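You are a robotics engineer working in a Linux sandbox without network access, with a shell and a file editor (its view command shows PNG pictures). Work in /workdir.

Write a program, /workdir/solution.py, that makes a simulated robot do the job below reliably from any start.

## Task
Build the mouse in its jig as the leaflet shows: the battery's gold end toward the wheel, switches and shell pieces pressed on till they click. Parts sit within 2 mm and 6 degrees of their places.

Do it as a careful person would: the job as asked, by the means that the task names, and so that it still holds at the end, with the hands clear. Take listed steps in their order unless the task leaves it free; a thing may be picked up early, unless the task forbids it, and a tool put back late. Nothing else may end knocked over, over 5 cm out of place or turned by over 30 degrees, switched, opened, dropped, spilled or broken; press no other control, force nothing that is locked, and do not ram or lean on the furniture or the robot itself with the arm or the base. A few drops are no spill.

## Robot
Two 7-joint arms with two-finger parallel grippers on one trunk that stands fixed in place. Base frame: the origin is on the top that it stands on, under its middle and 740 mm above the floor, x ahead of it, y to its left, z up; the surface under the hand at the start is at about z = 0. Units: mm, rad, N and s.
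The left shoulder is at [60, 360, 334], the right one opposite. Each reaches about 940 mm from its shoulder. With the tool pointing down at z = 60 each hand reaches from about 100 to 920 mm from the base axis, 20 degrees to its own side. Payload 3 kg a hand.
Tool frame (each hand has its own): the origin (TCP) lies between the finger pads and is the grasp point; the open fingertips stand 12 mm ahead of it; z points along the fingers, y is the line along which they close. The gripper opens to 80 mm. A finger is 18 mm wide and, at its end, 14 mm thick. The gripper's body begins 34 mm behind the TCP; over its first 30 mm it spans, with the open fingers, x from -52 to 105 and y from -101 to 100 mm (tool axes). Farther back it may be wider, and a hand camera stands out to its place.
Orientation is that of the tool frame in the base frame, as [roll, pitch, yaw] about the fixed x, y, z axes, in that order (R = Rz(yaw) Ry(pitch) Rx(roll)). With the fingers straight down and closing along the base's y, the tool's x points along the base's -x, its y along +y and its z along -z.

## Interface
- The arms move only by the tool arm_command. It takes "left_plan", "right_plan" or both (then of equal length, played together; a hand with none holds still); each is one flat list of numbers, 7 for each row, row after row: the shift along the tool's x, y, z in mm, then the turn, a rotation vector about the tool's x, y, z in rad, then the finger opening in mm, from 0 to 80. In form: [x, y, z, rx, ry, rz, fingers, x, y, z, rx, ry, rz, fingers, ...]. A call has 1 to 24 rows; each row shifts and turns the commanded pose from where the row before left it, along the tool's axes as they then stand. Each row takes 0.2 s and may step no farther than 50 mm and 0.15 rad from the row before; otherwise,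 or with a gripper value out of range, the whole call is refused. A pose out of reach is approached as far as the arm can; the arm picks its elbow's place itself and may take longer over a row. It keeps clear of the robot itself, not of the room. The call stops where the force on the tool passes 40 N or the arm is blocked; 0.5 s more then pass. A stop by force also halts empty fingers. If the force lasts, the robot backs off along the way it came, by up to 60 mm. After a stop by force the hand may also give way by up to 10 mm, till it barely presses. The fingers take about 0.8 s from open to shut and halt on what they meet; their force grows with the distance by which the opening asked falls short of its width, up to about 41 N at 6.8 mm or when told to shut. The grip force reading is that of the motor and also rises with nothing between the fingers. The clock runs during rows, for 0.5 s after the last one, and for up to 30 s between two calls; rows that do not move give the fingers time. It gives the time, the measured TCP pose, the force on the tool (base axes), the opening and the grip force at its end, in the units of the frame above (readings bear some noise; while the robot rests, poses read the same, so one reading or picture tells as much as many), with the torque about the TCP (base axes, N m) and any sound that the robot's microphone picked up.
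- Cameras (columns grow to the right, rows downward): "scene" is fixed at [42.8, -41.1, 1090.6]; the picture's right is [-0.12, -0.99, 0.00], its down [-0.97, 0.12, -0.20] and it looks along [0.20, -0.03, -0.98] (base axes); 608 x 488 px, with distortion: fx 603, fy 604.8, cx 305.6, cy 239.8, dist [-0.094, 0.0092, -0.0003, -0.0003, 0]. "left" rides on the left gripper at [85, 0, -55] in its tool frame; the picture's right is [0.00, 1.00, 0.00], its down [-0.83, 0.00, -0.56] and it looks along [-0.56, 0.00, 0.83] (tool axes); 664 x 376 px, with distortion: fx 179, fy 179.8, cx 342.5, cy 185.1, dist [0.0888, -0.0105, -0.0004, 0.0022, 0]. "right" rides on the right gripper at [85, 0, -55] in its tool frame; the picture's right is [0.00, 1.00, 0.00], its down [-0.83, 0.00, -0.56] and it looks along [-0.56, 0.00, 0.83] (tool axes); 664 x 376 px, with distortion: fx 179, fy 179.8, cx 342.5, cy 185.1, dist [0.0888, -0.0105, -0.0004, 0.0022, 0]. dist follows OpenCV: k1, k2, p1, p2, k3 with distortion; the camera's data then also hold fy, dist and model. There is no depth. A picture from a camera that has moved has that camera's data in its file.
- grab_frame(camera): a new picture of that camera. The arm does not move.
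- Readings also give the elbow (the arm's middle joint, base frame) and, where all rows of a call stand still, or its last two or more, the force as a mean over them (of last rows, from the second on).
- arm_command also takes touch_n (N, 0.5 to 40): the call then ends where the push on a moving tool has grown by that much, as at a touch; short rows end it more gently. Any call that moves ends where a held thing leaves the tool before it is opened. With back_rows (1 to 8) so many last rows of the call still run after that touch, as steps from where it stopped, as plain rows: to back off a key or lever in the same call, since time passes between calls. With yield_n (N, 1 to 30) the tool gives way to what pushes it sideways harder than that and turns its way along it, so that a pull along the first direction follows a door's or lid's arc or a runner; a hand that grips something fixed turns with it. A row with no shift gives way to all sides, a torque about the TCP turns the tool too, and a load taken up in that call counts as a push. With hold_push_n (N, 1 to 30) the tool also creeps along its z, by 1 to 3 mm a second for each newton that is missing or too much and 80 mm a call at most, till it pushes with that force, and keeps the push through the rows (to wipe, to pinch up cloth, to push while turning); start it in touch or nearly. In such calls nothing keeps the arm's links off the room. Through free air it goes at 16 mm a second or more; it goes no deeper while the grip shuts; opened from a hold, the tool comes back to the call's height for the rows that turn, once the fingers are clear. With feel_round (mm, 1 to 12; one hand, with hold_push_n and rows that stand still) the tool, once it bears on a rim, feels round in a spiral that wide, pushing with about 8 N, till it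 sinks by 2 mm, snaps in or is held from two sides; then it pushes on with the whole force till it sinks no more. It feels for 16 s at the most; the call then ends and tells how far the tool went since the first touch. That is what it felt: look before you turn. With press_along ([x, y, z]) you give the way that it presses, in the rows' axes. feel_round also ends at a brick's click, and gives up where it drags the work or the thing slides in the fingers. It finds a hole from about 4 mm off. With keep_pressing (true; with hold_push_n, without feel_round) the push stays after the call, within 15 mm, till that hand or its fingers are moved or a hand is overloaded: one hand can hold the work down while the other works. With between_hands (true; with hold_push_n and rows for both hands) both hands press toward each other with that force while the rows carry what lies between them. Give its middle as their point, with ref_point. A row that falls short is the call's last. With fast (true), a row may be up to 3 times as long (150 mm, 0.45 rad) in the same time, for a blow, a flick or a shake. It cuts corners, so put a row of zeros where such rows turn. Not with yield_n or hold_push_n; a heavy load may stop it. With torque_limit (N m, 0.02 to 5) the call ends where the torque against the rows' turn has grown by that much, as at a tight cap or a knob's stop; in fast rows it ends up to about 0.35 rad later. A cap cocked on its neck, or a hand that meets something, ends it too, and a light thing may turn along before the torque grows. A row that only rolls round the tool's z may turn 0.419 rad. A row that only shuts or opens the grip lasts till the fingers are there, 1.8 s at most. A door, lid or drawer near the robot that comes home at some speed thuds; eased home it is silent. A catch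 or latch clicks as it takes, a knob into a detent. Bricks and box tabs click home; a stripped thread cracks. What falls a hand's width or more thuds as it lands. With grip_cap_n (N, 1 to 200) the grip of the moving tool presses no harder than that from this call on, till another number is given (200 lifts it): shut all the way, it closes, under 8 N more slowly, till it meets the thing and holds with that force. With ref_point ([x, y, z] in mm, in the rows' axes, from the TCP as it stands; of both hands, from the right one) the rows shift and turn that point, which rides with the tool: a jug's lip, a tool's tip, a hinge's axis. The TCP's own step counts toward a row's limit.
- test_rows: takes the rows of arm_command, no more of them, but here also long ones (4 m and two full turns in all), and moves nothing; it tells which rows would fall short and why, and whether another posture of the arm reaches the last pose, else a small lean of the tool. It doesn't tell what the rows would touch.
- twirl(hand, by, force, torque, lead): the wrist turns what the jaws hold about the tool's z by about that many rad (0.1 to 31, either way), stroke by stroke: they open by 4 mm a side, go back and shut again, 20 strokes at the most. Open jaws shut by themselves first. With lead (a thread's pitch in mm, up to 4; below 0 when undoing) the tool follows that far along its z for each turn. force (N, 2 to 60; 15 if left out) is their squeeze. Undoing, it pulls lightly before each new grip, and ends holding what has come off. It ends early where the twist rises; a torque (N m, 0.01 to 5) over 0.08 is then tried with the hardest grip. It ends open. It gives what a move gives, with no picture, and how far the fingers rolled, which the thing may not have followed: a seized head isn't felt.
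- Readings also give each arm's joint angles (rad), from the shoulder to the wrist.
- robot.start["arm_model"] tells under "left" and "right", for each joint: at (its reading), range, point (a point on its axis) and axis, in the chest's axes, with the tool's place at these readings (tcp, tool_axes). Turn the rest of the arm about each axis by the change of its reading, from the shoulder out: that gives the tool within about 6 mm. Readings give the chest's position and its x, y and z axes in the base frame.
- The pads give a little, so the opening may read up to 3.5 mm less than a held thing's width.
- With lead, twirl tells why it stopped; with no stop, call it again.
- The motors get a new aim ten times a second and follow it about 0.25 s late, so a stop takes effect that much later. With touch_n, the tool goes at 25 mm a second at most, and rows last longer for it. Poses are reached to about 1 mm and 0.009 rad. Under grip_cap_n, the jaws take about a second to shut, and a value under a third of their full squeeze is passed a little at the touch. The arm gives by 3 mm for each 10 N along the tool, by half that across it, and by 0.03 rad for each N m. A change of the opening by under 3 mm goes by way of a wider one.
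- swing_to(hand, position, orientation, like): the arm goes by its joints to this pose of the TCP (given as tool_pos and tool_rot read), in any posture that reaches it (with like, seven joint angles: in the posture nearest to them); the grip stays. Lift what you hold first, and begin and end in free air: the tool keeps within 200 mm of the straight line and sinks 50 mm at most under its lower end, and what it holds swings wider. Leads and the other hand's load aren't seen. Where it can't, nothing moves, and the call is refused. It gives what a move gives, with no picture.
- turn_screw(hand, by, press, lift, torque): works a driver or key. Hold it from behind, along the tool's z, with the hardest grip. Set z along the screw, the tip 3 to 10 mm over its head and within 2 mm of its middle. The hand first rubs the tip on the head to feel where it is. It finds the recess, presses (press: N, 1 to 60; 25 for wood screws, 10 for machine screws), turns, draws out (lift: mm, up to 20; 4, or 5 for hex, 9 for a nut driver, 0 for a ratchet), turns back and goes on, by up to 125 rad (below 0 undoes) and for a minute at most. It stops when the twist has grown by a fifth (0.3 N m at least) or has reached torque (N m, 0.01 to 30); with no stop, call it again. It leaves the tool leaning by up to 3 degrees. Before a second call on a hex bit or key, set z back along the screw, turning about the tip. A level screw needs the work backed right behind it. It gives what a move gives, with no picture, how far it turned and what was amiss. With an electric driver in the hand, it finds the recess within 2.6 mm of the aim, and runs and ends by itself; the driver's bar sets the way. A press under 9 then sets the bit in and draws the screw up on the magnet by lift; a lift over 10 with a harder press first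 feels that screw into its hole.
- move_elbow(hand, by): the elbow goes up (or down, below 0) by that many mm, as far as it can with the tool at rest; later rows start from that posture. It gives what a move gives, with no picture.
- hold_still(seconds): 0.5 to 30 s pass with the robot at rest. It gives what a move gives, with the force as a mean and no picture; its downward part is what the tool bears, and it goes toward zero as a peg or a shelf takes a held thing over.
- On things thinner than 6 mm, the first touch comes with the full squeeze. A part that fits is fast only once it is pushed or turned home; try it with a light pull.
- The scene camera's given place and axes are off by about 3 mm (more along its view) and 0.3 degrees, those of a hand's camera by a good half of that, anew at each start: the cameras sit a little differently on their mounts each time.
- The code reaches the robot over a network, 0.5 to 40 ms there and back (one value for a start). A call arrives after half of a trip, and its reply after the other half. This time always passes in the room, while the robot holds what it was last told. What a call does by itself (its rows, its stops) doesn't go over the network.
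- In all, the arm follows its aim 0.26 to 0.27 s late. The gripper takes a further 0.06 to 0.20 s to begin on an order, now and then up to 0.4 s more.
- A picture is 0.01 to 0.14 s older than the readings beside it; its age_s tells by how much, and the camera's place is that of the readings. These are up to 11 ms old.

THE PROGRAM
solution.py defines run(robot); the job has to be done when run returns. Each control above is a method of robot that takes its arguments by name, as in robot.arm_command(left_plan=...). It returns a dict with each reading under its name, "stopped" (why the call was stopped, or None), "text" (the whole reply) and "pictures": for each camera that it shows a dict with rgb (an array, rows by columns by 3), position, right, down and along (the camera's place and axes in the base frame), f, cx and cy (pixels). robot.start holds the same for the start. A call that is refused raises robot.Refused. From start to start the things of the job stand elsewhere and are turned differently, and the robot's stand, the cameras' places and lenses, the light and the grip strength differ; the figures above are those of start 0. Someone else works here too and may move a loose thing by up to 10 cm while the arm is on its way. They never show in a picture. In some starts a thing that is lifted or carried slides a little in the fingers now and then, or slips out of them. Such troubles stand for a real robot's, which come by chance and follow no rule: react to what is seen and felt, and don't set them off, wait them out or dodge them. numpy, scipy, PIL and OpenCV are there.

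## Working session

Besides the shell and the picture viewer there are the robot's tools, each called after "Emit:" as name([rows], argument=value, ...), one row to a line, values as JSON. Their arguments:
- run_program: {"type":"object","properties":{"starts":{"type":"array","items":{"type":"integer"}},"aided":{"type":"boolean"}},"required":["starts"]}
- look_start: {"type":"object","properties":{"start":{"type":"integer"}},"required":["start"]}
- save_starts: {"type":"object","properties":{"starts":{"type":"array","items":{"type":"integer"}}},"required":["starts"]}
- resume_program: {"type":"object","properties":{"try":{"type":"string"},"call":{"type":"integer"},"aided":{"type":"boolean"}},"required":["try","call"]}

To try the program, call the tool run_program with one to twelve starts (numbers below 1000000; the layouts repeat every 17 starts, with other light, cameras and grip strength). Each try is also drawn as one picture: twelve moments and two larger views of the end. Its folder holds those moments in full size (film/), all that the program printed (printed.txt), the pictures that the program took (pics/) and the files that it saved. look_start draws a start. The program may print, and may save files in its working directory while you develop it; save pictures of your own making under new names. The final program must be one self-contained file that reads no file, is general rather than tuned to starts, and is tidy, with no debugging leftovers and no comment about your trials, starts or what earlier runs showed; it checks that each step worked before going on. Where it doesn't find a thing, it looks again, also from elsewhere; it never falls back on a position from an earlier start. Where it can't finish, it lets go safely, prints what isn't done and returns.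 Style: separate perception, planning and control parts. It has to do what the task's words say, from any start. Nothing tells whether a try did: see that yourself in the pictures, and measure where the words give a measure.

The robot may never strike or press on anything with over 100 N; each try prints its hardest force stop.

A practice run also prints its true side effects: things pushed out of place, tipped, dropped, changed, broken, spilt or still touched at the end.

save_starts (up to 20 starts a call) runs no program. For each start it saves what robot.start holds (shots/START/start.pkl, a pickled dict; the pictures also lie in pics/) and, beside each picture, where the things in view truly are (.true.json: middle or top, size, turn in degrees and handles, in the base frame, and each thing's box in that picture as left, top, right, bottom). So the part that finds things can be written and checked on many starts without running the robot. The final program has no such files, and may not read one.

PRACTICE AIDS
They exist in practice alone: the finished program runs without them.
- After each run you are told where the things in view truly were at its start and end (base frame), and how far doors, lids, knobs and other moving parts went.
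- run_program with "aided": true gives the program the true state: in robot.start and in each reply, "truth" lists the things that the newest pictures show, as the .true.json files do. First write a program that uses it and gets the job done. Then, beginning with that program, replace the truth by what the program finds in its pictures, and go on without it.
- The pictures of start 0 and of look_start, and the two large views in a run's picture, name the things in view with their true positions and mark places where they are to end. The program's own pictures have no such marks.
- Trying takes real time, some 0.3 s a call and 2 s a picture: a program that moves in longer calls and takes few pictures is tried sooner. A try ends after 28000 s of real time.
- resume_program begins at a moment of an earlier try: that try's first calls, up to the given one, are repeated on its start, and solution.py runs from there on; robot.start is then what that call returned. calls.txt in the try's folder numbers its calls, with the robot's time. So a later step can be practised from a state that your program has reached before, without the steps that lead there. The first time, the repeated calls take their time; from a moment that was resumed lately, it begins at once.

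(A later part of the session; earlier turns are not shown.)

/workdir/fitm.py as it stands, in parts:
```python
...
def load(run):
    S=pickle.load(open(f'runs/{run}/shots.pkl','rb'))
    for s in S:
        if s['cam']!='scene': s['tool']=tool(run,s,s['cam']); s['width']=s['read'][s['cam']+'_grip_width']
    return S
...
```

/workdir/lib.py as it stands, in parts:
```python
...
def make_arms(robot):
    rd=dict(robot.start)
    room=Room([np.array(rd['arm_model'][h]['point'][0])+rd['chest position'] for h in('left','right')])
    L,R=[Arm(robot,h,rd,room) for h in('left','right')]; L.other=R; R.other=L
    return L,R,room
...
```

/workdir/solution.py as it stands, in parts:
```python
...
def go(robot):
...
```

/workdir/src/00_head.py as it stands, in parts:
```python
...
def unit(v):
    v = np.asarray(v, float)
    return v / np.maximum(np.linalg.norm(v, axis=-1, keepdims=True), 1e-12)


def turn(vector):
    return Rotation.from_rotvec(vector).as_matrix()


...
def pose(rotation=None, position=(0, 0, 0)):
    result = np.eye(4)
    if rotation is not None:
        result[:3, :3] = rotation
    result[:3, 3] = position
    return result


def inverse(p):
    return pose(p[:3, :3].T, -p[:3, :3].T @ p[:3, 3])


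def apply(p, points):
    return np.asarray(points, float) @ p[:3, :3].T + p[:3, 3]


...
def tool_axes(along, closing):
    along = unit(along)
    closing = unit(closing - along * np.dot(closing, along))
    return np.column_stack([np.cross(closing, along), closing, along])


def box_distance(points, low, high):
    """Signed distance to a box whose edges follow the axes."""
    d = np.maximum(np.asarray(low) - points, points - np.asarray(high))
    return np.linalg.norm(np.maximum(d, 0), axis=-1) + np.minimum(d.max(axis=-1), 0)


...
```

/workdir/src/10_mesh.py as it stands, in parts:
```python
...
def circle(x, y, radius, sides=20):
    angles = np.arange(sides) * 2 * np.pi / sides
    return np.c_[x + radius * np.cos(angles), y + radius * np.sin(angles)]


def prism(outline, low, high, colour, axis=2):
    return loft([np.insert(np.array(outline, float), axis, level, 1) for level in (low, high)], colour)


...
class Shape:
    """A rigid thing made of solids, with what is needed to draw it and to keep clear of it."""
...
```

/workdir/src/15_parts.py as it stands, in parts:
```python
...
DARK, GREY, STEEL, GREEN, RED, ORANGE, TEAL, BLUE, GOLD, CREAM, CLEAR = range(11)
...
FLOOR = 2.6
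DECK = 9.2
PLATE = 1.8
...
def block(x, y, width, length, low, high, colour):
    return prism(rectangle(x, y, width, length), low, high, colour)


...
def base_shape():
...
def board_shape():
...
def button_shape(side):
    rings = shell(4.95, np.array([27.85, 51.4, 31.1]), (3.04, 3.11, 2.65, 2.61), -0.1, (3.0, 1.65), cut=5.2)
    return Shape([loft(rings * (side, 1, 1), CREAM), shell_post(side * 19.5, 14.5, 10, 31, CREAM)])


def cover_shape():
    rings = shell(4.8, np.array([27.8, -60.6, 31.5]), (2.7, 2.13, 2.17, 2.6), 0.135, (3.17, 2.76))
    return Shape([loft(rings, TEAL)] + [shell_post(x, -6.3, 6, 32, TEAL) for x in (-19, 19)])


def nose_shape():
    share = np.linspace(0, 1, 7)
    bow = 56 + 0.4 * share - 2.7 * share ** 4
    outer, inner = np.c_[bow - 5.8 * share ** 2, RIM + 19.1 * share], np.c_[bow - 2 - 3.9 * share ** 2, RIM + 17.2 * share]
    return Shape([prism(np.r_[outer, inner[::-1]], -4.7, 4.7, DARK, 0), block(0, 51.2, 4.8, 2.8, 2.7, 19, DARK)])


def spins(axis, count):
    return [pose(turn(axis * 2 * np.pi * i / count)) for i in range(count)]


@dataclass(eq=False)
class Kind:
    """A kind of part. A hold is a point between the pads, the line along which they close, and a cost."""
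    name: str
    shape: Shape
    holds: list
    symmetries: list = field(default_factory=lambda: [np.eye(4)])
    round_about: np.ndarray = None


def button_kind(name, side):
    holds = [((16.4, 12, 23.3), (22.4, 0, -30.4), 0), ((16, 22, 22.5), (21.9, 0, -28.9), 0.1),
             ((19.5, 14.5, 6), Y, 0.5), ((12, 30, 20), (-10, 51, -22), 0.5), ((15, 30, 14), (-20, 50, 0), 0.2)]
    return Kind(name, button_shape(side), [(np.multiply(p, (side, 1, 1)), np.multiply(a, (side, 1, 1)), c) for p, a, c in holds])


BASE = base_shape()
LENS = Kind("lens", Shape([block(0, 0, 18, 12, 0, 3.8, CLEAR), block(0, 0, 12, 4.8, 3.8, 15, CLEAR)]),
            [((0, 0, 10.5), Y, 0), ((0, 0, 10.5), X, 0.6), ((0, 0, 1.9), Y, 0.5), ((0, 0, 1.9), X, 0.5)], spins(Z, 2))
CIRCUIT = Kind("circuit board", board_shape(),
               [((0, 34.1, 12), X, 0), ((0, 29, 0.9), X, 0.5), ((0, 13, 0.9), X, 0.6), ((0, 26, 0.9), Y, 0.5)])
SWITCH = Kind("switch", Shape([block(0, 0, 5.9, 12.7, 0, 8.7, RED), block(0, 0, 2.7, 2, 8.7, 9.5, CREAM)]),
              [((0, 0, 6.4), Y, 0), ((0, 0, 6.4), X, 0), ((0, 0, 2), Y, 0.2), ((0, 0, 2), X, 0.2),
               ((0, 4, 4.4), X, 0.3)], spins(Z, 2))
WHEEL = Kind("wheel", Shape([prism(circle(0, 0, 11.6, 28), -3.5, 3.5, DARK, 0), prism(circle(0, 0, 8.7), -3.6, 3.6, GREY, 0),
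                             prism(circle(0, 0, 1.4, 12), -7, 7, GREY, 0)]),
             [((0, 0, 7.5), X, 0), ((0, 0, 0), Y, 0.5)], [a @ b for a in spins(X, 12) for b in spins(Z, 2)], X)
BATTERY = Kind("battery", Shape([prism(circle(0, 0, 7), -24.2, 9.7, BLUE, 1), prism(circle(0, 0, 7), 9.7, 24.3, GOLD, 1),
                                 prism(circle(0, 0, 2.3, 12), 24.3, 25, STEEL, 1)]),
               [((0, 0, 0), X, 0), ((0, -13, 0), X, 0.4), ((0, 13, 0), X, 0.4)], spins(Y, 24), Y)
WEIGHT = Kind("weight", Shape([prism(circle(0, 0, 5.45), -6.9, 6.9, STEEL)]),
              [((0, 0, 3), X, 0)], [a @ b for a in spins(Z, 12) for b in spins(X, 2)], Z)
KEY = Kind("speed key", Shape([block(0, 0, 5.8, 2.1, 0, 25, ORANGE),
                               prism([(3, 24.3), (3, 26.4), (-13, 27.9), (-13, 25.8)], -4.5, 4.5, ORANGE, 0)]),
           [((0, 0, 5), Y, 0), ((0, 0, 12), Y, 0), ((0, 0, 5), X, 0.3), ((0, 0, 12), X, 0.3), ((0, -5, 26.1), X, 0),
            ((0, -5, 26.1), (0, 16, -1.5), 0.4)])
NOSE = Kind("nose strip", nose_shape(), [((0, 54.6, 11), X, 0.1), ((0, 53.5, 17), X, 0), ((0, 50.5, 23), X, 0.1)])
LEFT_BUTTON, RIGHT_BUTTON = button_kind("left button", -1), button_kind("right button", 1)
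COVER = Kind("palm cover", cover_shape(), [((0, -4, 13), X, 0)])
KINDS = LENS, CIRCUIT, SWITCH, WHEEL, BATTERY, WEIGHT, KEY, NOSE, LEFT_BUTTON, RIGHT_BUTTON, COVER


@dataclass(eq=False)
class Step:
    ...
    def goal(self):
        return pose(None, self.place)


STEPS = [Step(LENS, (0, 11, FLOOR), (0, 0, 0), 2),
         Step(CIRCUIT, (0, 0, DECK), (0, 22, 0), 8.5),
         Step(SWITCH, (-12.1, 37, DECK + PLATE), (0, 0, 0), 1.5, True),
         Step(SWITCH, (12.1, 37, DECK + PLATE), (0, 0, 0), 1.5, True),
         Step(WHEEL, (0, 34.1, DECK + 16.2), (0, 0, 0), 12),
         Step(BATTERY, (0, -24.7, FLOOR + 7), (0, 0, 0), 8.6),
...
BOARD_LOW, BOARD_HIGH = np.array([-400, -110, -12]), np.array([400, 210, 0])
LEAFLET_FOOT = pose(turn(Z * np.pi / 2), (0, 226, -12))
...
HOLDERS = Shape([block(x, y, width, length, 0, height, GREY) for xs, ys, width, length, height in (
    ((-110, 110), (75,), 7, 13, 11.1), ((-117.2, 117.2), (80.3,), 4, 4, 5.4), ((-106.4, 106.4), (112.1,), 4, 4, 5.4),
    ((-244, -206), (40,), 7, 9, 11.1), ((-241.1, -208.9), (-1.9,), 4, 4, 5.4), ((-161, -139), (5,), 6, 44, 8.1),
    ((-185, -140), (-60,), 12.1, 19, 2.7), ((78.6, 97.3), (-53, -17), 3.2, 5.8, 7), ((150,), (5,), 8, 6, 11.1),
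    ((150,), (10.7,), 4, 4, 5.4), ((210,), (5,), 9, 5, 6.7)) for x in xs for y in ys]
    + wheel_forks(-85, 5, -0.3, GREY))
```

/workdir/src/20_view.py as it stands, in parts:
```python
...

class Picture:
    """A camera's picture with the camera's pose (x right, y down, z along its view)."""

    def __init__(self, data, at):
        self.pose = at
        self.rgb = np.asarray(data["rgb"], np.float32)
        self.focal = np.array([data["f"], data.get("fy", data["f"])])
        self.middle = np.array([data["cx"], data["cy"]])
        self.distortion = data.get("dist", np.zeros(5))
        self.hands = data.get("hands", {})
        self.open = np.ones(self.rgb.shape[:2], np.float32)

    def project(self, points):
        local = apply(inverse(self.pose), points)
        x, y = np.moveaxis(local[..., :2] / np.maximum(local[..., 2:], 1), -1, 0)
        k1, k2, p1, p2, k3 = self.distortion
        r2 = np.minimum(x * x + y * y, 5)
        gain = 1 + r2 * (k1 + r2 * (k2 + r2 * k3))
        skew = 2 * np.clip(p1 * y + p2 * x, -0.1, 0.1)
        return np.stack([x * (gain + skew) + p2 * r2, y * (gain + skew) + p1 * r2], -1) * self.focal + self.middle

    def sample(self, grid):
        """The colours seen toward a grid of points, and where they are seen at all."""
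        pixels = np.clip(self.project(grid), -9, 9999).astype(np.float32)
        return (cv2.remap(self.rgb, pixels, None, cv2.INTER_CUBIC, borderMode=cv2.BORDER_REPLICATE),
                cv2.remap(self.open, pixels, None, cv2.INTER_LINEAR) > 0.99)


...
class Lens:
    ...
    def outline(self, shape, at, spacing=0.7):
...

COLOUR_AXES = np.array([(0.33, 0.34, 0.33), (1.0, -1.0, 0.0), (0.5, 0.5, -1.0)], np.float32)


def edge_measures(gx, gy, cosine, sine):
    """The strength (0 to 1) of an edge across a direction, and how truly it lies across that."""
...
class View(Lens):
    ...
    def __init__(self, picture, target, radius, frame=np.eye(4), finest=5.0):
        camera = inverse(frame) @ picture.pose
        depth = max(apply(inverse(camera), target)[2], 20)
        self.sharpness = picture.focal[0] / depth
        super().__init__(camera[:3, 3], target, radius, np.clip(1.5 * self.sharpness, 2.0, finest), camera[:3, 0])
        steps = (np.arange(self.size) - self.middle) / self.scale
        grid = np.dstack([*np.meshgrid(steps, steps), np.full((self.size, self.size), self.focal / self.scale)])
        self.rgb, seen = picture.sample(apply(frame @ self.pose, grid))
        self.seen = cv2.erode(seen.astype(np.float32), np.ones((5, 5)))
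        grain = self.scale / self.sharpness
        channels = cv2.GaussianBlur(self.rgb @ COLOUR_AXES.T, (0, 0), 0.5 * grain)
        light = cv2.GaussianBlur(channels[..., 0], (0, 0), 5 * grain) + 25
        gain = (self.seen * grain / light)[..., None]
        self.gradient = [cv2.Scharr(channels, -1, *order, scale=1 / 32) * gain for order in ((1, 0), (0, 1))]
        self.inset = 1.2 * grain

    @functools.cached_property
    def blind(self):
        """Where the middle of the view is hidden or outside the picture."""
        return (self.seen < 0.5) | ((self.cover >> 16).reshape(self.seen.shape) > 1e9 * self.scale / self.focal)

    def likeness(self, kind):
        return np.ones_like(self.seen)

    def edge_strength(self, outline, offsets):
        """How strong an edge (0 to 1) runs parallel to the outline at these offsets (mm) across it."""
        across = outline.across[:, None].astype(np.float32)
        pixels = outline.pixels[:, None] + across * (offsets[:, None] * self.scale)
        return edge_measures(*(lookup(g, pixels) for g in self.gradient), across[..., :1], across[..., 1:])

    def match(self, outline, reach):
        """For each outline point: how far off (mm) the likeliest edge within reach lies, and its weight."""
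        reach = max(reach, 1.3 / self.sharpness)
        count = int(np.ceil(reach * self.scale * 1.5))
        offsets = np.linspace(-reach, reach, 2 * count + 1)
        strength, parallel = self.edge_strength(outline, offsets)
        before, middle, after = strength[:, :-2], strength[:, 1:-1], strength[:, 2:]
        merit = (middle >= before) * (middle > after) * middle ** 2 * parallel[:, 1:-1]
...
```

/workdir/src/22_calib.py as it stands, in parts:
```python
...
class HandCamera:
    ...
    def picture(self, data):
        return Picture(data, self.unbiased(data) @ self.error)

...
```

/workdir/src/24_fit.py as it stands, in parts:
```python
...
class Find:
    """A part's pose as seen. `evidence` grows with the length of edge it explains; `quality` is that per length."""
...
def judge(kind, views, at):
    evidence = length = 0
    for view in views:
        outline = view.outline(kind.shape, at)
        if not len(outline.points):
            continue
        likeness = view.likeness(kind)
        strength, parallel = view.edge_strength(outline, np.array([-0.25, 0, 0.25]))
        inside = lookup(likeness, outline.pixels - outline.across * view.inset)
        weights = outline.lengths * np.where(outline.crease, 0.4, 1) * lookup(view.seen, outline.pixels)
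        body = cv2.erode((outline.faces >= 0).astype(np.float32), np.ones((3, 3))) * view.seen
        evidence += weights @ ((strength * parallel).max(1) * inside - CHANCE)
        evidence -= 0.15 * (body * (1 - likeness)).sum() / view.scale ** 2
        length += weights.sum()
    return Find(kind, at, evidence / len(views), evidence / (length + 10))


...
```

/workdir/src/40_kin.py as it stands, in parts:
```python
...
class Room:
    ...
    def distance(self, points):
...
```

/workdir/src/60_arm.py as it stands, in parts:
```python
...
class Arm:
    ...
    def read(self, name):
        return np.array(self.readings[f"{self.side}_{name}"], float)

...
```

```bash
cd /workdir && df -h . | tail -1; du -sh runs
cat > src/17_hand.py <<'E'
TIP = 12.0
CAMERA_MOUNT = pose(tool_axes((-0.5608, 0, 0.828), -X), (85, 0, -55))
FINGER_BOXES = np.array([((-9, 0, -6), (9, 14, TIP)), ((-10, 8, -14), (10, 20, -6)), ((-10.5, 11, -37), (10.5, 26, -14))])
BODY_BOXES = np.array([((-22, -103, -70), (22, 103, -35)), ((-32, -103, -104), (32, 103, -70)),
                       ((-52, -22, -78), (-20, 22, -37)), ((-50, -50, -230), (50, 50, -100)),
                       ((20, -14, -90), (100, 14, -66)), ((73, -17, -75), (100, 17, -47)), ((85, -17, -88), (114, 17, -56))], float)
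CAMERA_BOXES = 3


def hand_boxes(opening):
    fingers = FINGER_BOXES + Y * opening / 2
    return np.sort(np.concatenate([fingers, fingers * (1, -1, 1), BODY_BOXES]), 1)


def hand_shape(opening):
    return Shape([block(*(low + high)[:2] / 2, *(high - low)[:2], low[2], high[2], GREY)
                  for low, high in hand_boxes(opening)[:-CAMERA_BOXES]])
E
python - <<'E'
s=open('/workdir/src/20_view.py').read()
s=s.replace('''class Picture:''','''BOARD_TINT = np.float32([0.165, 0.265])
TABLE_SHINE = 0.5
# Each colour's tint, and the least and most brightness that it has beside the work board's.
PALETTE = {DARK: (0, -0.035, -9, 0.15), GREY: (0.01, 0.01, -1, 1), STEEL: (0.02, 0, -1, 9),
           GREEN: (-0.52, 0.07, -9, 0.6), RED: (0.8, 0.45, -9, 9), ORANGE: (0.5, 0.85, -9, 9),
           TEAL: (-0.65, -0.36, -9, 9), BLUE: (-0.34, -0.67, -9, 9), GOLD: (0.225, 0.85, -9, 9),
           CREAM: (0.015, 0.015, -0.25, 9), CLEAR: (-0.07, -0.1, -0.35, 9)}


def tones(rgb):
    """Brightness, red against green and yellow against blue, all as logarithms."""
    return np.log(np.maximum(rgb, 0) + 12) @ COLOUR_AXES.T


def ramp(values, zero, one):
    return np.clip((values - zero) / (one - zero), 0, 1)


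def resemblance(tone, colour):
    """How well (0 to 1) tones suit a colour, in light, shade or gloss."""
    tint, (darkest, brightest) = np.float32(PALETTE[colour][:2]), PALETTE[colour][2:]
    depth = np.linalg.norm(tint)
    share = np.clip(tone[..., 1:] @ tint / depth ** 2, 0.5 if depth > 0.3 else 1, 1.6)
    spread = 0.05 + 0.13 * share * depth
    hue = ramp(np.linalg.norm(tone[..., 1:] - share[..., None] * tint, axis=-1), 2.5 * spread, spread)
    return (hue * ramp(tone[..., 0], darkest - 0.3, darkest) * ramp(tone[..., 0], brightest + 0.3, brightest)).astype(np.float32)


class Picture:''')
s=s.replace("COLOUR_AXES = np.array([(0.33, 0.34, 0.33), (1.0, -1.0, 0.0), (0.5, 0.5, -1.0)], np.float32)\n\n\n","")
s=s.replace("BOARD_TINT =","COLOUR_AXES = np.float32([(0.33, 0.34, 0.33), (1, -1, 0), (0.5, 0.5, -1)])\nBOARD_TINT =")
s=s.replace('''    def project(self, points):
        local = apply(inverse(self.pose), points)
        x, y''','''    @functools.cached_property
    def cast(self):
        """The brightness of the work board and the tint of the grey table in this picture."""
        tone = tones(cv2.resize(self.rgb, None, fx=0.2, fy=0.2, interpolation=cv2.INTER_AREA)).reshape(-1, 3)
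        guesses = np.r_[tone - (0, *BOARD_TINT), tone - (TABLE_SHINE, 0, 0)]
        trust, cast = np.repeat([1, 0.05], len(tone)), np.array([4.7, 0, 0.07])
        for spread in (0.06, 0.05, 0.04, 0.03):
            weights = trust * np.exp(-np.square((guesses - cast) / (0.6, spread, spread)).sum(1)) + 1e-9
            cast = weights @ guesses / weights.sum()
        return np.float32(cast)

    def project(self, points):
        local = apply(inverse(self.pose), points)
        x, y''')
s=s.replace('''        self.inset = 1.2 * grain
''','''        self.inset = 1.2 * grain
        self.tone = tones(cv2.GaussianBlur(self.rgb, (0, 0), 0.5 * grain)) - picture.cast
        self.resemblance = functools.cache(functools.partial(resemblance, self.tone))
''')
s=s.replace('''        return np.ones_like(self.seen)
''','''        return np.maximum(np.max([self.resemblance(c) for c in np.unique(kind.shape.colours)], 0), kind.mirrors)
''')
open('/workdir/src/20_view.py','w').write(s)
s=open('/workdir/src/15_parts.py').read()
s=s.replace("    round_about: np.ndarray = None\n","    round_about: np.ndarray = None\n    mirrors: float = 0.1\n").replace("for b in spins(X, 2)], Z)","for b in spins(X, 2)], Z, 0.7)")
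open('/workdir/src/15_parts.py','w').write(s)
s=open('/workdir/src/24_fit.py').read()
s=s.replace('''        body = cv2.erode((outline.faces >= 0).astype(np.float32), np.ones((3, 3))) * view.seen
''','').replace('''        evidence -= 0.15 * (body * (1 - likeness)).sum() / view.scale ** 2
''','''        colours = np.r_[kind.shape.colours, -1][outline.faces]
        for colour in np.unique(kind.shape.colours):
            body = cv2.erode(np.float32(colours == colour), np.ones((5, 5))) * view.seen
            evidence -= 0.1 * (1 - kind.mirrors) ** 2 * (body * (1 - view.resemblance(colour))).sum() / view.scale ** 2
''')
open('/workdir/src/24_fit.py','w').write(s)
E
cat > src/42_grasp.py <<'E'
@dataclass
class Grasps:
    """Tool poses in a part's frame, with the part's width between the pads and a cost for each."""
    poses: np.ndarray
    widths: np.ndarray
    costs: np.ndarray

    def __getitem__(self, chosen):
        return Grasps(self.poses[chosen], self.widths[chosen], self.costs[chosen])


@functools.cache
def grasps_of(kind):
    found = []
    for point, closing, cost in kind.holds:
        axes = tool_axes(-Z if abs(unit(closing)[2]) < 0.99 else X, closing)
        axes = tool_axes(np.cross(axes[:, 0], closing), closing)
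        local = apply(inverse(pose(axes, point)), kind.shape.skin)
        core = local[np.hypot(local[:, 0], local[:, 2]) < 3, 1]
        width, middle = np.ptp(core), (core.min() + core.max()) / 2
        local[:, 1] -= middle
        for angle, depth, aside in itertools.product(np.arange(24) * np.pi / 12, (0, 4, 8, 9.5), (0, -5.5, 5.5)):
            offset = pose(turn(Y * angle)) @ pose(None, (-aside, 0, -depth))
            x, y, z = apply(inverse(offset), local).T
            swept = (np.abs(x) < 9.7) & (z < TIP + 0.5)
            if np.abs(y[swept]).max() > width / 2 + 0.9 or z.min() < -30:
                continue
            on_pad = (np.abs(x) < 8.5) & (z < TIP) & (z > -5)
            patches = [np.c_[x, z][on_pad & (side * y > width / 2 - 0.7)] for side in (-1, 1)]
            if min(map(len, patches)) == 0:
                continue
            spread = max(np.sqrt(patch.var(0).sum()) for patch in patches)
            bite = min(TIP - patch[:, 1].min() for patch in patches)
            price = cost + 1.5 / (1 + spread) + 1.5 * np.exp(-bite / 2.5) + 0.04 * abs(aside)
            found += [(pose(axes, point + axes[:, 1] * middle) @ offset @ flip, width, price) for flip in spins(Z, 2)]
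    return Grasps(*map(np.array, zip(*found)))


def thinned(points, spacing):
    return points[np.unique(np.round(points / spacing), axis=0, return_index=True)[1]]


def gaps_to_boxes(x, y, z, boxes):
    """For each row of points, the least distance to any of the boxes."""
    least = np.inf
    for middle, half in zip(np.float32(boxes.mean(1)), np.float32(np.ptp(boxes, axis=1) / 2)):
        squares = sum(np.square(np.maximum(np.abs(v - m) - h, 0)) for v, m, h in zip((x, y, z), middle, half))
        least = np.minimum(least, squares.min(1, initial=1e6))
    return np.sqrt(least)


def gaps_to_points(tools, openings, points, fingers):
    """For each tool pose, how far its fingers, or else its body, stay from the points."""
    gaps, points = [np.zeros(0)], np.float32(points).T
    for first in range(0, len(tools), 32):
        batch = np.float32(np.linalg.inv(tools[first:first + 32]))
        x, y, z = (batch[:, :3, :3] @ points + batch[:, :3, 3:]).transpose(1, 0, 2)
        if fingers:
            y = np.abs(y) - np.float32(openings[first:first + 32, None] / 2)
        gaps.append(gaps_to_boxes(x, y, z, FINGER_BOXES if fingers else BODY_BOXES))
    return np.concatenate(gaps)


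def gaps_between_hands(relative, opening, other_opening):
    """For each pose of the other tool in this tool's frame, the gap between the hands' fingers and between the rest."""
    theirs = relative[:, :3, :3].transpose(0, 2, 1)
    mine = np.broadcast_to(np.eye(3), theirs.shape)
    axes = np.concatenate([mine, theirs, unit(np.cross(mine[:, :, None], theirs[:, None]).reshape(-1, 9, 3) + 1e-6)], 1)
    local = axes @ relative[:, :3, :3]
    a, b = hand_boxes(opening), hand_boxes(other_opening)
    middles = np.float32(axes @ a.mean(1).T)[..., None], np.float32(local @ b.mean(1).T + axes @ relative[:, :3, 3:])[:, :, None]
    halves = np.float32(np.abs(axes) @ np.ptp(a, axis=1).T)[..., None], np.float32(np.abs(local) @ np.ptp(b, axis=1).T)[:, :, None]
    gaps = (np.abs(middles[0] - middles[1]) - halves[0] / 2 - halves[1] / 2).max(1)
    count = 2 * len(FINGER_BOXES)
    return gaps[:, :count, :count].min((1, 2)), np.minimum(gaps[:, count:].min((1, 2)), gaps[:, :, count:].min((1, 2)))


def crowding(finger_gaps, body_gaps):
    """The cost of passing near things; infinite where there is no room."""
    cost = 2 * np.exp(-np.maximum(finger_gaps, 0) / 0.8) + 2 * np.exp(-np.maximum(body_gaps, 0) / 4)
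    return np.where((finger_gaps > 0.4) & (body_gaps > 2), cost, np.inf)


class Bench:
    """What is known to stand on the table."""

    def __init__(self, room):
        self.room = room
        self.jig = None
        self.loose = []
        self.fitted = {}

    def set_jig(self, jig):
        self.jig = jig
        self.room.leaflet_foot = jig @ LEAFLET_FOOT

    def things(self, without=None):
        parts = [(find.kind.shape, find.pose) for find in [*self.loose, *self.fitted.values()] if find is not without]
        return [(BASE, self.jig), (HOLDERS, self.jig)] + parts

    def level(self, points):
        """The height of the board or the table under the points."""
        local = apply(inverse(self.jig), points)[..., :2]
        return self.jig[2, 3] + np.where(box_distance(local, BOARD_LOW[:2], BOARD_HIGH[:2]) < 0, 0, BOARD_LOW[2])

    def ground_gap(self, points):
        local = apply(inverse(self.jig), points)
        return np.minimum.reduce([box_distance(local, BOARD_LOW, BOARD_HIGH), local[..., 2] - BOARD_LOW[2],
                                  self.room.distance(points)])

    def crowding(self, tools, openings, without=None):
        """The cost of having a hand at each of these poses, which all lie near one another."""
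        openings = np.broadcast_to(openings, len(tools))
        gaps = np.full((2, len(tools)), -1.0)
        alive = np.flatnonzero(tools[:, 2, 2] < -0.3)
        for row, marks in enumerate((FINGER_MARKS, BODY_MARKS)):
            marks = marks + (row == 0) * np.sign(marks) * Y * openings[alive, None, None] / 2
            marks = marks @ tools[alive, :3, :3].transpose(0, 2, 1) + tools[alive, None, :3, 3]
            gaps[row, alive] = self.ground_gap(marks).min(1)
            alive = alive[gaps[row, alive] > 0]
        if len(alive):
            points = np.concatenate([apply(at, shape.skin) for shape, at in self.things(without)])
            distances = cKDTree(tools[alive, :3, 3]).query(points)[0]
            near = points[distances < openings.max() / 2 + 36]
            gaps[0, alive] = np.minimum(gaps[0, alive], gaps_to_points(tools[alive], openings[alive], near, True))
            alive = alive[gaps[0, alive] > 0]
            far = thinned(points[distances < 160], 4)
            gaps[1, alive] = np.minimum(gaps[1, alive], gaps_to_points(tools[alive], None, far, False) - 2)
        return crowding(*gaps)
E
cat >> src/17_hand.py <<'E'


def box_marks(boxes, counts):
    return np.concatenate([list(itertools.product(*map(np.linspace, low, high, counts))) for low, high in boxes])


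FINGER_MARKS = box_marks(hand_boxes(0.01)[:2 * len(FINGER_BOXES)], (3, 3, 2))
BODY_MARKS = box_marks(BODY_BOXES, (2, 7, 2))
E
cat > t9.py <<'E'
from lib import *
st=pickle.load(open('shots/10/start.pkl','rb'))
class R: start=st
L,R_,room=make_arms(R)
B=Bench(room); B.set_jig(pose(turn(-Z*np.pi/2),(250,-35,12)))
for step in STEPS:
    t=time.time(); k=step.kind; G=grasps_of(k); t1=time.time()
    tools=(B.jig@step.goal@np.array(k.symmetries)[:,None]@G.poses).reshape(-1,4,4); n=len(k.symmetries)
    c=B.crowding(tools,np.tile(G.widths,n)+4)+np.tile(G.costs,n)+1.5*(1+tools[:,2,2])
    print(k.name,len(G.costs),np.unique(G.widths.round(1)),np.isfinite(c).sum(),round(t1-t,1),round(time.time()-t1,1))
    for i in np.argsort(c)[:12:4]:
        T=inverse(B.jig)@tools[i]; print('    ',c[i].round(2),'tip',apply(T,Z*12).round(1),'y',T[:3,1].round(2),'z',T[:3,2].round(2))
    B.fitted[step]=Find(k,B.jig@step.goal)
E
python t9.py
```

```text
/dev/vda        252G  1.8G   80G   3% /
416M	runs
lens 1340 [ 4.8 12.  18. ] 0 0.1 0.7
     inf tip [ 0.  11.   9.1] y [0. 1. 0.] z [ 0.  0. -1.]
     inf tip [ 5.5 11.   9.1] y [0. 1. 0.] z [ 0.  0. -1.]
     inf tip [-5.5 11.  10.6] y [0. 1. 0.] z [ 0.  0. -1.]
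circuit board 1534 [14.3 26.  40.5 44. ] 60 0.2 0.2
     0.3 tip [ 0.  34.1 17.2] y [-1. -0.  0.] z [ 0.  0. -1.]
     0.33 tip [ 0.  33.1 17.3] y [-1. -0.  0.] z [ 0.   -0.26 -0.97]
     0.37 tip [ 0.  34.7 18.8] y [-1. -0. -0.] z [ 0.    0.26 -0.97]
switch 2880 [ 5.9 12.7] 24 0.2 0.7
     1.61 tip [-17.6  37.   14.9] y [-0. -1.  0.] z [ 0.  0. -1.]
     2.02 tip [-6.1 37.  16.4] y [ 0. -1.  0.] z [ 0.26  0.   -0.97]
     2.02 tip [-18.1  37.   16.4] y [0. 1. 0.] z [-0.26  0.   -0.97]
switch 2880 [ 5.9 12.7] 24 0.0 0.6
     1.61 tip [17.6 37.  14.9] y [-0. -1.  0.] z [ 0.  0. -1.]
     2.02 tip [ 6.1 37.  16.4] y [0. 1. 0.] z [-0.26  0.   -0.97]
     2.02 tip [18.1 37.  16.4] y [ 0. -1.  0.] z [ 0.26  0.   -0.97]
wheel 732 [ 7.2 23.1] 396 0.1 1.5
     0.5 tip [ 0.  34.1 30.4] y [1. 0. 0.] z [ 0.  0. -1.]
     0.76 tip [ 0.  28.6 30.4] y [-1. -0.  0.] z [ 0.  0. -1.]
     0.76 tip [ 0.  28.6 30.4] y [-1.  0.  0.] z [ 0.  0. -1.]
battery 1584 [14.] 0 0.2 1.0
     inf tip [  0.  -24.7  -2.4] y [1. 0. 0.] z [ 0.  0. -1.]
     inf tip [  0.  -30.2  -2.4] y [1. 0. 0.] z [ 0.  0. -1.]
     inf tip [  0.  -19.2   1.6] y [1. 0. 0.] z [ 0.  0. -1.]
weight 576 [10.9] 0 0.0 1.1
     inf tip [-16.7 -24.5   0.5] y [1. 0. 0.] z [ 0.  0. -1.]
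     inf tip [-16.7 -30.    0.5] y [1. 0. 0.] z [ 0.  0. -1.]
     inf tip [-16.7 -19.    4.5] y [1. 0. 0.] z [ 0.  0. -1.]
weight 576 [10.9] 0 0.0 1.1
     inf tip [ 16.7 -24.5   0.5] y [1. 0. 0.] z [ 0.  0. -1.]
     inf tip [ 16.7 -30.    0.5] y [1. 0. 0.] z [ 0.  0. -1.]
     inf tip [ 16.7 -19.    4.5] y [1. 0. 0.] z [ 0.  0. -1.]
speed key 2560 [ 2.1  5.8  9.  16.3] 158 0.2 0.3
     0.3 tip [-0.  15.5 25.1] y [1. 0. 0.] z [ 0.  0. -1.]
     0.35 tip [-0.  12.4 25.5] y [-1. -0.  0.] z [ 0.   -0.26 -0.97]
     0.37 tip [-0.  13.4 29.4] y [-1. -0.  0.] z [ 0.   -0.26 -0.97]
nose strip 1728 [9.4] 88 0.1 0.2
     0.65 tip [ 0.  59.8 14.6] y [-1. -0. -0.] z [ 0.    0.26 -0.97]
     0.69 tip [ 0. 56. 15.] y [-1. -0.  0.] z [ 0.  0. -1.]
     0.76 tip [ 0.  59.5 16. ] y [1. 0. 0.] z [ 0.    0.26 -0.97]
left button 1556 [37.2 38.  41.7 55.6 58.6] 10 0.2 0.1
     2.07 tip [-21.   32.2  11.6] y [0.37 0.93 0.  ] z [-0.24  0.1  -0.97]
     2.22 tip [-20.6  32.   13. ] y [0.37 0.93 0.  ] z [-0.24  0.1  -0.97]
     2.76 tip [-20.7  32.1  14.6] y [-0.37 -0.93 -0.  ] z [-0.46  0.19 -0.87]
right button 1386 [37.2 38.1 41.7 55.7 58.5] 12 0.2 0.1
     2.0 tip [21.  32.2 11.6] y [ 0.37 -0.93  0.  ] z [ 0.24  0.1  -0.97]
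     2.15 tip [20.6 32.1 13. ] y [-0.37  0.93  0.  ] z [ 0.24  0.1  -0.97]
     2.46 tip [18.3 31.1  9.1] y [-0.37  0.93  0.  ] z [-0.46 -0.19 -0.87]
palm cover 384 [55.4] 78 0.1 0.2
     0.47 tip [ 0. -4.  9.] y [1. 0. 0.] z [ 0.  0. -1.]
     0.49 tip [ 0.  -3.   9.1] y [-1. -0. -0.] z [ 0.    0.26 -0.97]
     0.55 tip [ 0.  -1.9  5.3] y [1. 0. 0.] z [ 0.    0.26 -0.97]
```

```bash
cd /workdir && python - <<'E'
s=open('/workdir/src/15_parts.py').read()
a=s.index('def button_kind'); b=s.index('KINDS = ')
s=s[:a]+'''def button_kind(name, side):
    holds = [((19.5, 14.5, 9), 10 * Y, 0), ((16, 22, 22.5), (21.9, 0, -28.9), 0.5), ((16, 30.5, 13), (-21, 51, 0), 0),
             ((17, 30.5, 13), (-13, 53, 0), 0.2)]
    mirror = np.array([side, 1, 1])
    return Kind(name, button_shape(side), [(point * mirror, span * mirror, cost) for point, span, cost in holds])


BASE = base_shape()
LENS = Kind("lens", Shape([block(0, 0, 18, 12, 0, 3.8, CLEAR), block(0, 0, 12, 4.8, 3.8, 15, CLEAR)]),
            [((0, 0, 12.5), 5 * Y, 0), ((0, 0, 12.5), 12 * X, 0.6), ((0, 0, 2), 12 * Y, 0.5), ((0, 0, 2), 18 * X, 0.5)],
            spins(Z, 2))
CIRCUIT = Kind("circuit board", board_shape(),
               [((0, 34.1, 12), 14 * X, 0), ((0, 29, 1), 44 * X, 0.5), ((0, 13, 1), 26 * X, 0.6), ((0, 26, 1), 40 * Y, 0.5)])
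SWITCH = Kind("switch", Shape([block(0, 0, 5.9, 12.7, 0, 8.7, RED), block(0, 0, 2.7, 2, 8.7, 9.5, CREAM)]),
              [((0, 0, 6.6), 13 * Y, 0), ((0, 0, 6.6), 6 * X, 0), ((0, 0, 2), 13 * Y, 0.2), ((0, 4, 4.4), 6 * X, 0.3)],
              spins(Z, 2))
WHEEL = Kind("wheel", Shape([prism(circle(0, 0, 11.6, 28), -3.5, 3.5, DARK, 0), prism(circle(0, 0, 8.7), -3.6, 3.6, GREY, 0),
                             prism(circle(0, 0, 1.4, 12), -7, 7, GREY, 0)]),
             [((0, 0, 7.5), 7 * X, 0), ((0, 0, 0), 23 * Y, 0.5)], [a @ b for a in spins(X, 12) for b in spins(Z, 2)], X)
BATTERY = Kind("battery", Shape([prism(circle(0, 0, 7), -24.2, 9.7, BLUE, 1), prism(circle(0, 0, 7), 9.7, 24.3, GOLD, 1),
                                 prism(circle(0, 0, 2.3, 12), 24.3, 25, STEEL, 1)]),
               [((0, 0, 0), 14 * X, 0), ((0, -13, 0), 14 * X, 0.4), ((0, 13, 0), 14 * X, 0.4)], spins(Y, 24), Y)
WEIGHT = Kind("weight", Shape([prism(circle(0, 0, 5.45), -6.9, 6.9, STEEL)]),
              [((0, 0, 5.4), 11 * X, 0), ((0, 0, 0), 11 * X, 0)], [a @ b for a in spins(Z, 12) for b in spins(X, 2)], Z, 0.7)
KEY = Kind("speed key", Shape([block(0, 0, 5.8, 2.1, 0, 25, ORANGE),
                               prism([(3, 24.3), (3, 26.4), (-13, 27.9), (-13, 25.8)], -4.5, 4.5, ORANGE, 0)]),
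           [((0, 0, 5), 2 * Y, 0), ((0, 0, 12), 2 * Y, 0), ((0, 0, 5), 6 * X, 0.3), ((0, -5, 26.1), 9 * X, 0),
            ((0, -5, 26.1), (0, 16, -1.5), 0.4)])
NOSE = Kind("nose strip", nose_shape(), [((0, 54.6, 10), 9 * X, 0.1), ((0, 53.5, 17), 9 * X, 0), ((0, 50.5, 23), 9 * X, 0.1)])
LEFT_BUTTON, RIGHT_BUTTON = button_kind("left button", -1), button_kind("right button", 1)
COVER = Kind("palm cover", cover_shape(), [((0, -4, 13), 56 * X, 0)])
'''+s[b:]
a=s.index('@dataclass(eq=False)\nclass Step'); b=s.index('BOARD_LOW')
s=s[:a]+'''@dataclass(eq=False)
class Step:
    """A part's place in the mouse. Its foot enters the seat `lead` above it; from `drop` above, it may be let go."""
    kind: Kind
    place: tuple
    foot: tuple
    lead: float
    drop: float = 0.0
    clicks: bool = False

    @property
    def goal(self):
        return pose(None, self.place)


STEPS = [Step(LENS, (0, 11, FLOOR), (0, 0, 0), 2),
         Step(CIRCUIT, (0, 0, DECK), (0, 22, 0), 8.5),
         Step(SWITCH, (-12.1, 37, DECK + PLATE), (0, 0, 0), 1.5, clicks=True),
         Step(SWITCH, (12.1, 37, DECK + PLATE), (0, 0, 0), 1.5, clicks=True),
         Step(WHEEL, (0, 34.1, DECK + 16.2), (0, 0, -6), 14),
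         Step(BATTERY, (0, -24.7, FLOOR + 7), (0, 0, 0), 8.6, 3),
         Step(WEIGHT, (-16.7, -24.5, FLOOR + 6.9), (0, 0, -6.9), 3.4, 2.6),
         Step(WEIGHT, (16.7, -24.5, FLOOR + 6.9), (0, 0, -6.9), 3.4, 2.6),
         Step(KEY, (0, 20.5, DECK + PLATE), (0, 0, 0), 5.2, clicks=True),
         Step(NOSE, (0, 0, 0), (0, 51.2, 2.7), 11.4, clicks=True),
         Step(LEFT_BUTTON, (0, 0, 0), (-19.5, 14.5, 2.7), 11.4, 4, clicks=True),
         Step(RIGHT_BUTTON, (0, 0, 0), (19.5, 14.5, 2.7), 11.4, 4, clicks=True),
         Step(COVER, (0, 0, 0), (0, -6.3, 2.7), 11.4, clicks=True)]

'''+s[b:]
s=s.replace("the line along which they close","the span between them")
open('/workdir/src/15_parts.py','w').write(s)
s=open('/workdir/src/42_grasp.py').read()
a=s.index('    for point, closing, cost'); b=s.index('            if min(map(len')
s=s[:a]+'''    for point, span, cost in kind.holds:
        axes = tool_axes(np.cross(span, np.cross(span, Z)), span)
        local = apply(inverse(pose(axes, point)), kind.shape.skin)
        reach = np.linalg.norm(span) / 2 + 1.5
        core = local[(np.hypot(local[:, 0], local[:, 2]) < 2 + reach / 6) & (np.abs(local[:, 1]) < reach), 1]
        width, middle = np.ptp(core), (core.min() + core.max()) / 2
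        local[:, 1] -= middle
        for angle, depth, aside in itertools.product(np.arange(24) * np.pi / 12, (0, 4, 8, 9.5), (0, -5.5, 5.5)):
            offset = pose(turn(Y * angle)) @ pose(None, (-aside, 0, -depth))
            x, y, z = apply(inverse(offset), local).T
            beyond = np.abs(y) - width / 2
            if ((np.abs(x) < 9.7) & (z < TIP + 0.5) & (beyond > 0.9) & (beyond < 19)).any() or z.min() < -30:
                continue
            on_pad = (np.abs(x) < 8.5) & (z < TIP) & (z > -5) & (np.abs(beyond) < 0.8)
            patches = [np.c_[x, z][on_pad & (side * y > 0)] for side in (-1, 1)]
'''+s[b:]
open('/workdir/src/42_grasp.py','w').write(s)
E
sed -i 's/tools=(B.jig@step.goal@/tools=(B.jig@shifted(step.goal,Z*step.drop)@/' t9.py; python t9.py | grep -A3 -E "^(lens|battery|weight|.*button)"
```

```text
lens 1440 [ 4.8 12.  18. ] 20 0.1 0.7
     0.85 tip [ 0.  11.  12.6] y [0. 1. 0.] z [ 0.  0. -1.]
     1.45 tip [ 5.5 11.  12.6] y [ 0. -1.  0.] z [ 0.  0. -1.]
     1.45 tip [ 5.5 11.  12.6] y [0. 1. 0.] z [ 0.  0. -1.]
--
battery 1584 [14.] 36 0.2 1.4
     0.66 tip [  0.  -24.7  10.1] y [1. 0. 0.] z [ 0.  0. -1.]
     0.88 tip [  0.  -30.2  10.1] y [1. 0. 0.] z [ 0.  0. -1.]
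     1.09 tip [  0.  -37.7  10.1] y [1. 0. 0.] z [ 0.  0. -1.]
weight 1152 [10.7 10.9] 36 0.1 2.6
     1.44 tip [-16.7 -24.5  15. ] y [-0. -1.  0.] z [ 0.  0. -1.]
     1.66 tip [-22.2 -24.5  15. ] y [-0. -1.  0.] z [ 0.  0. -1.]
     1.96 tip [-17.3 -24.5  15.1] y [-0. -1. -0.] z [-0.26  0.   -0.97]
weight 1152 [10.7 10.9] 38 0.0 2.9
     1.44 tip [ 16.7 -24.5  15. ] y [-0. -1.  0.] z [ 0.  0. -1.]
     1.66 tip [ 22.2 -24.5  15. ] y [-0. -1.  0.] z [ 0.  0. -1.]
     1.94 tip [ 15.6 -23.9  15.3] y [0.5  0.87 0.  ] z [-0.43  0.25 -0.87]
--
left button 1416 [10.  37.3 55.1 56. ] 46 0.2 0.3
     1.03 tip [-21.9  32.8  14.6] y [-0.38 -0.92 -0.  ] z [-0.24  0.1  -0.97]
     1.08 tip [-21.1  32.5  14.5] y [0.38 0.92 0.  ] z [ 0.  0. -1.]
     1.18 tip [-20.4  32.2  13.2] y [0.38 0.92 0.  ] z [ 0.24 -0.1  -0.97]
right button 1444 [10.  37.4 55.1 56. ] 42 0.3 0.2
     1.02 tip [21.9 32.8 14.6] y [-0.38  0.92  0.  ] z [ 0.24  0.1  -0.97]
     1.08 tip [21.1 32.5 14.5] y [-0.38  0.92  0.  ] z [ 0.  0. -1.]
     1.16 tip [20.4 32.2 13.2] y [ 0.38 -0.92 -0.  ] z [-0.24 -0.1  -0.97]
```

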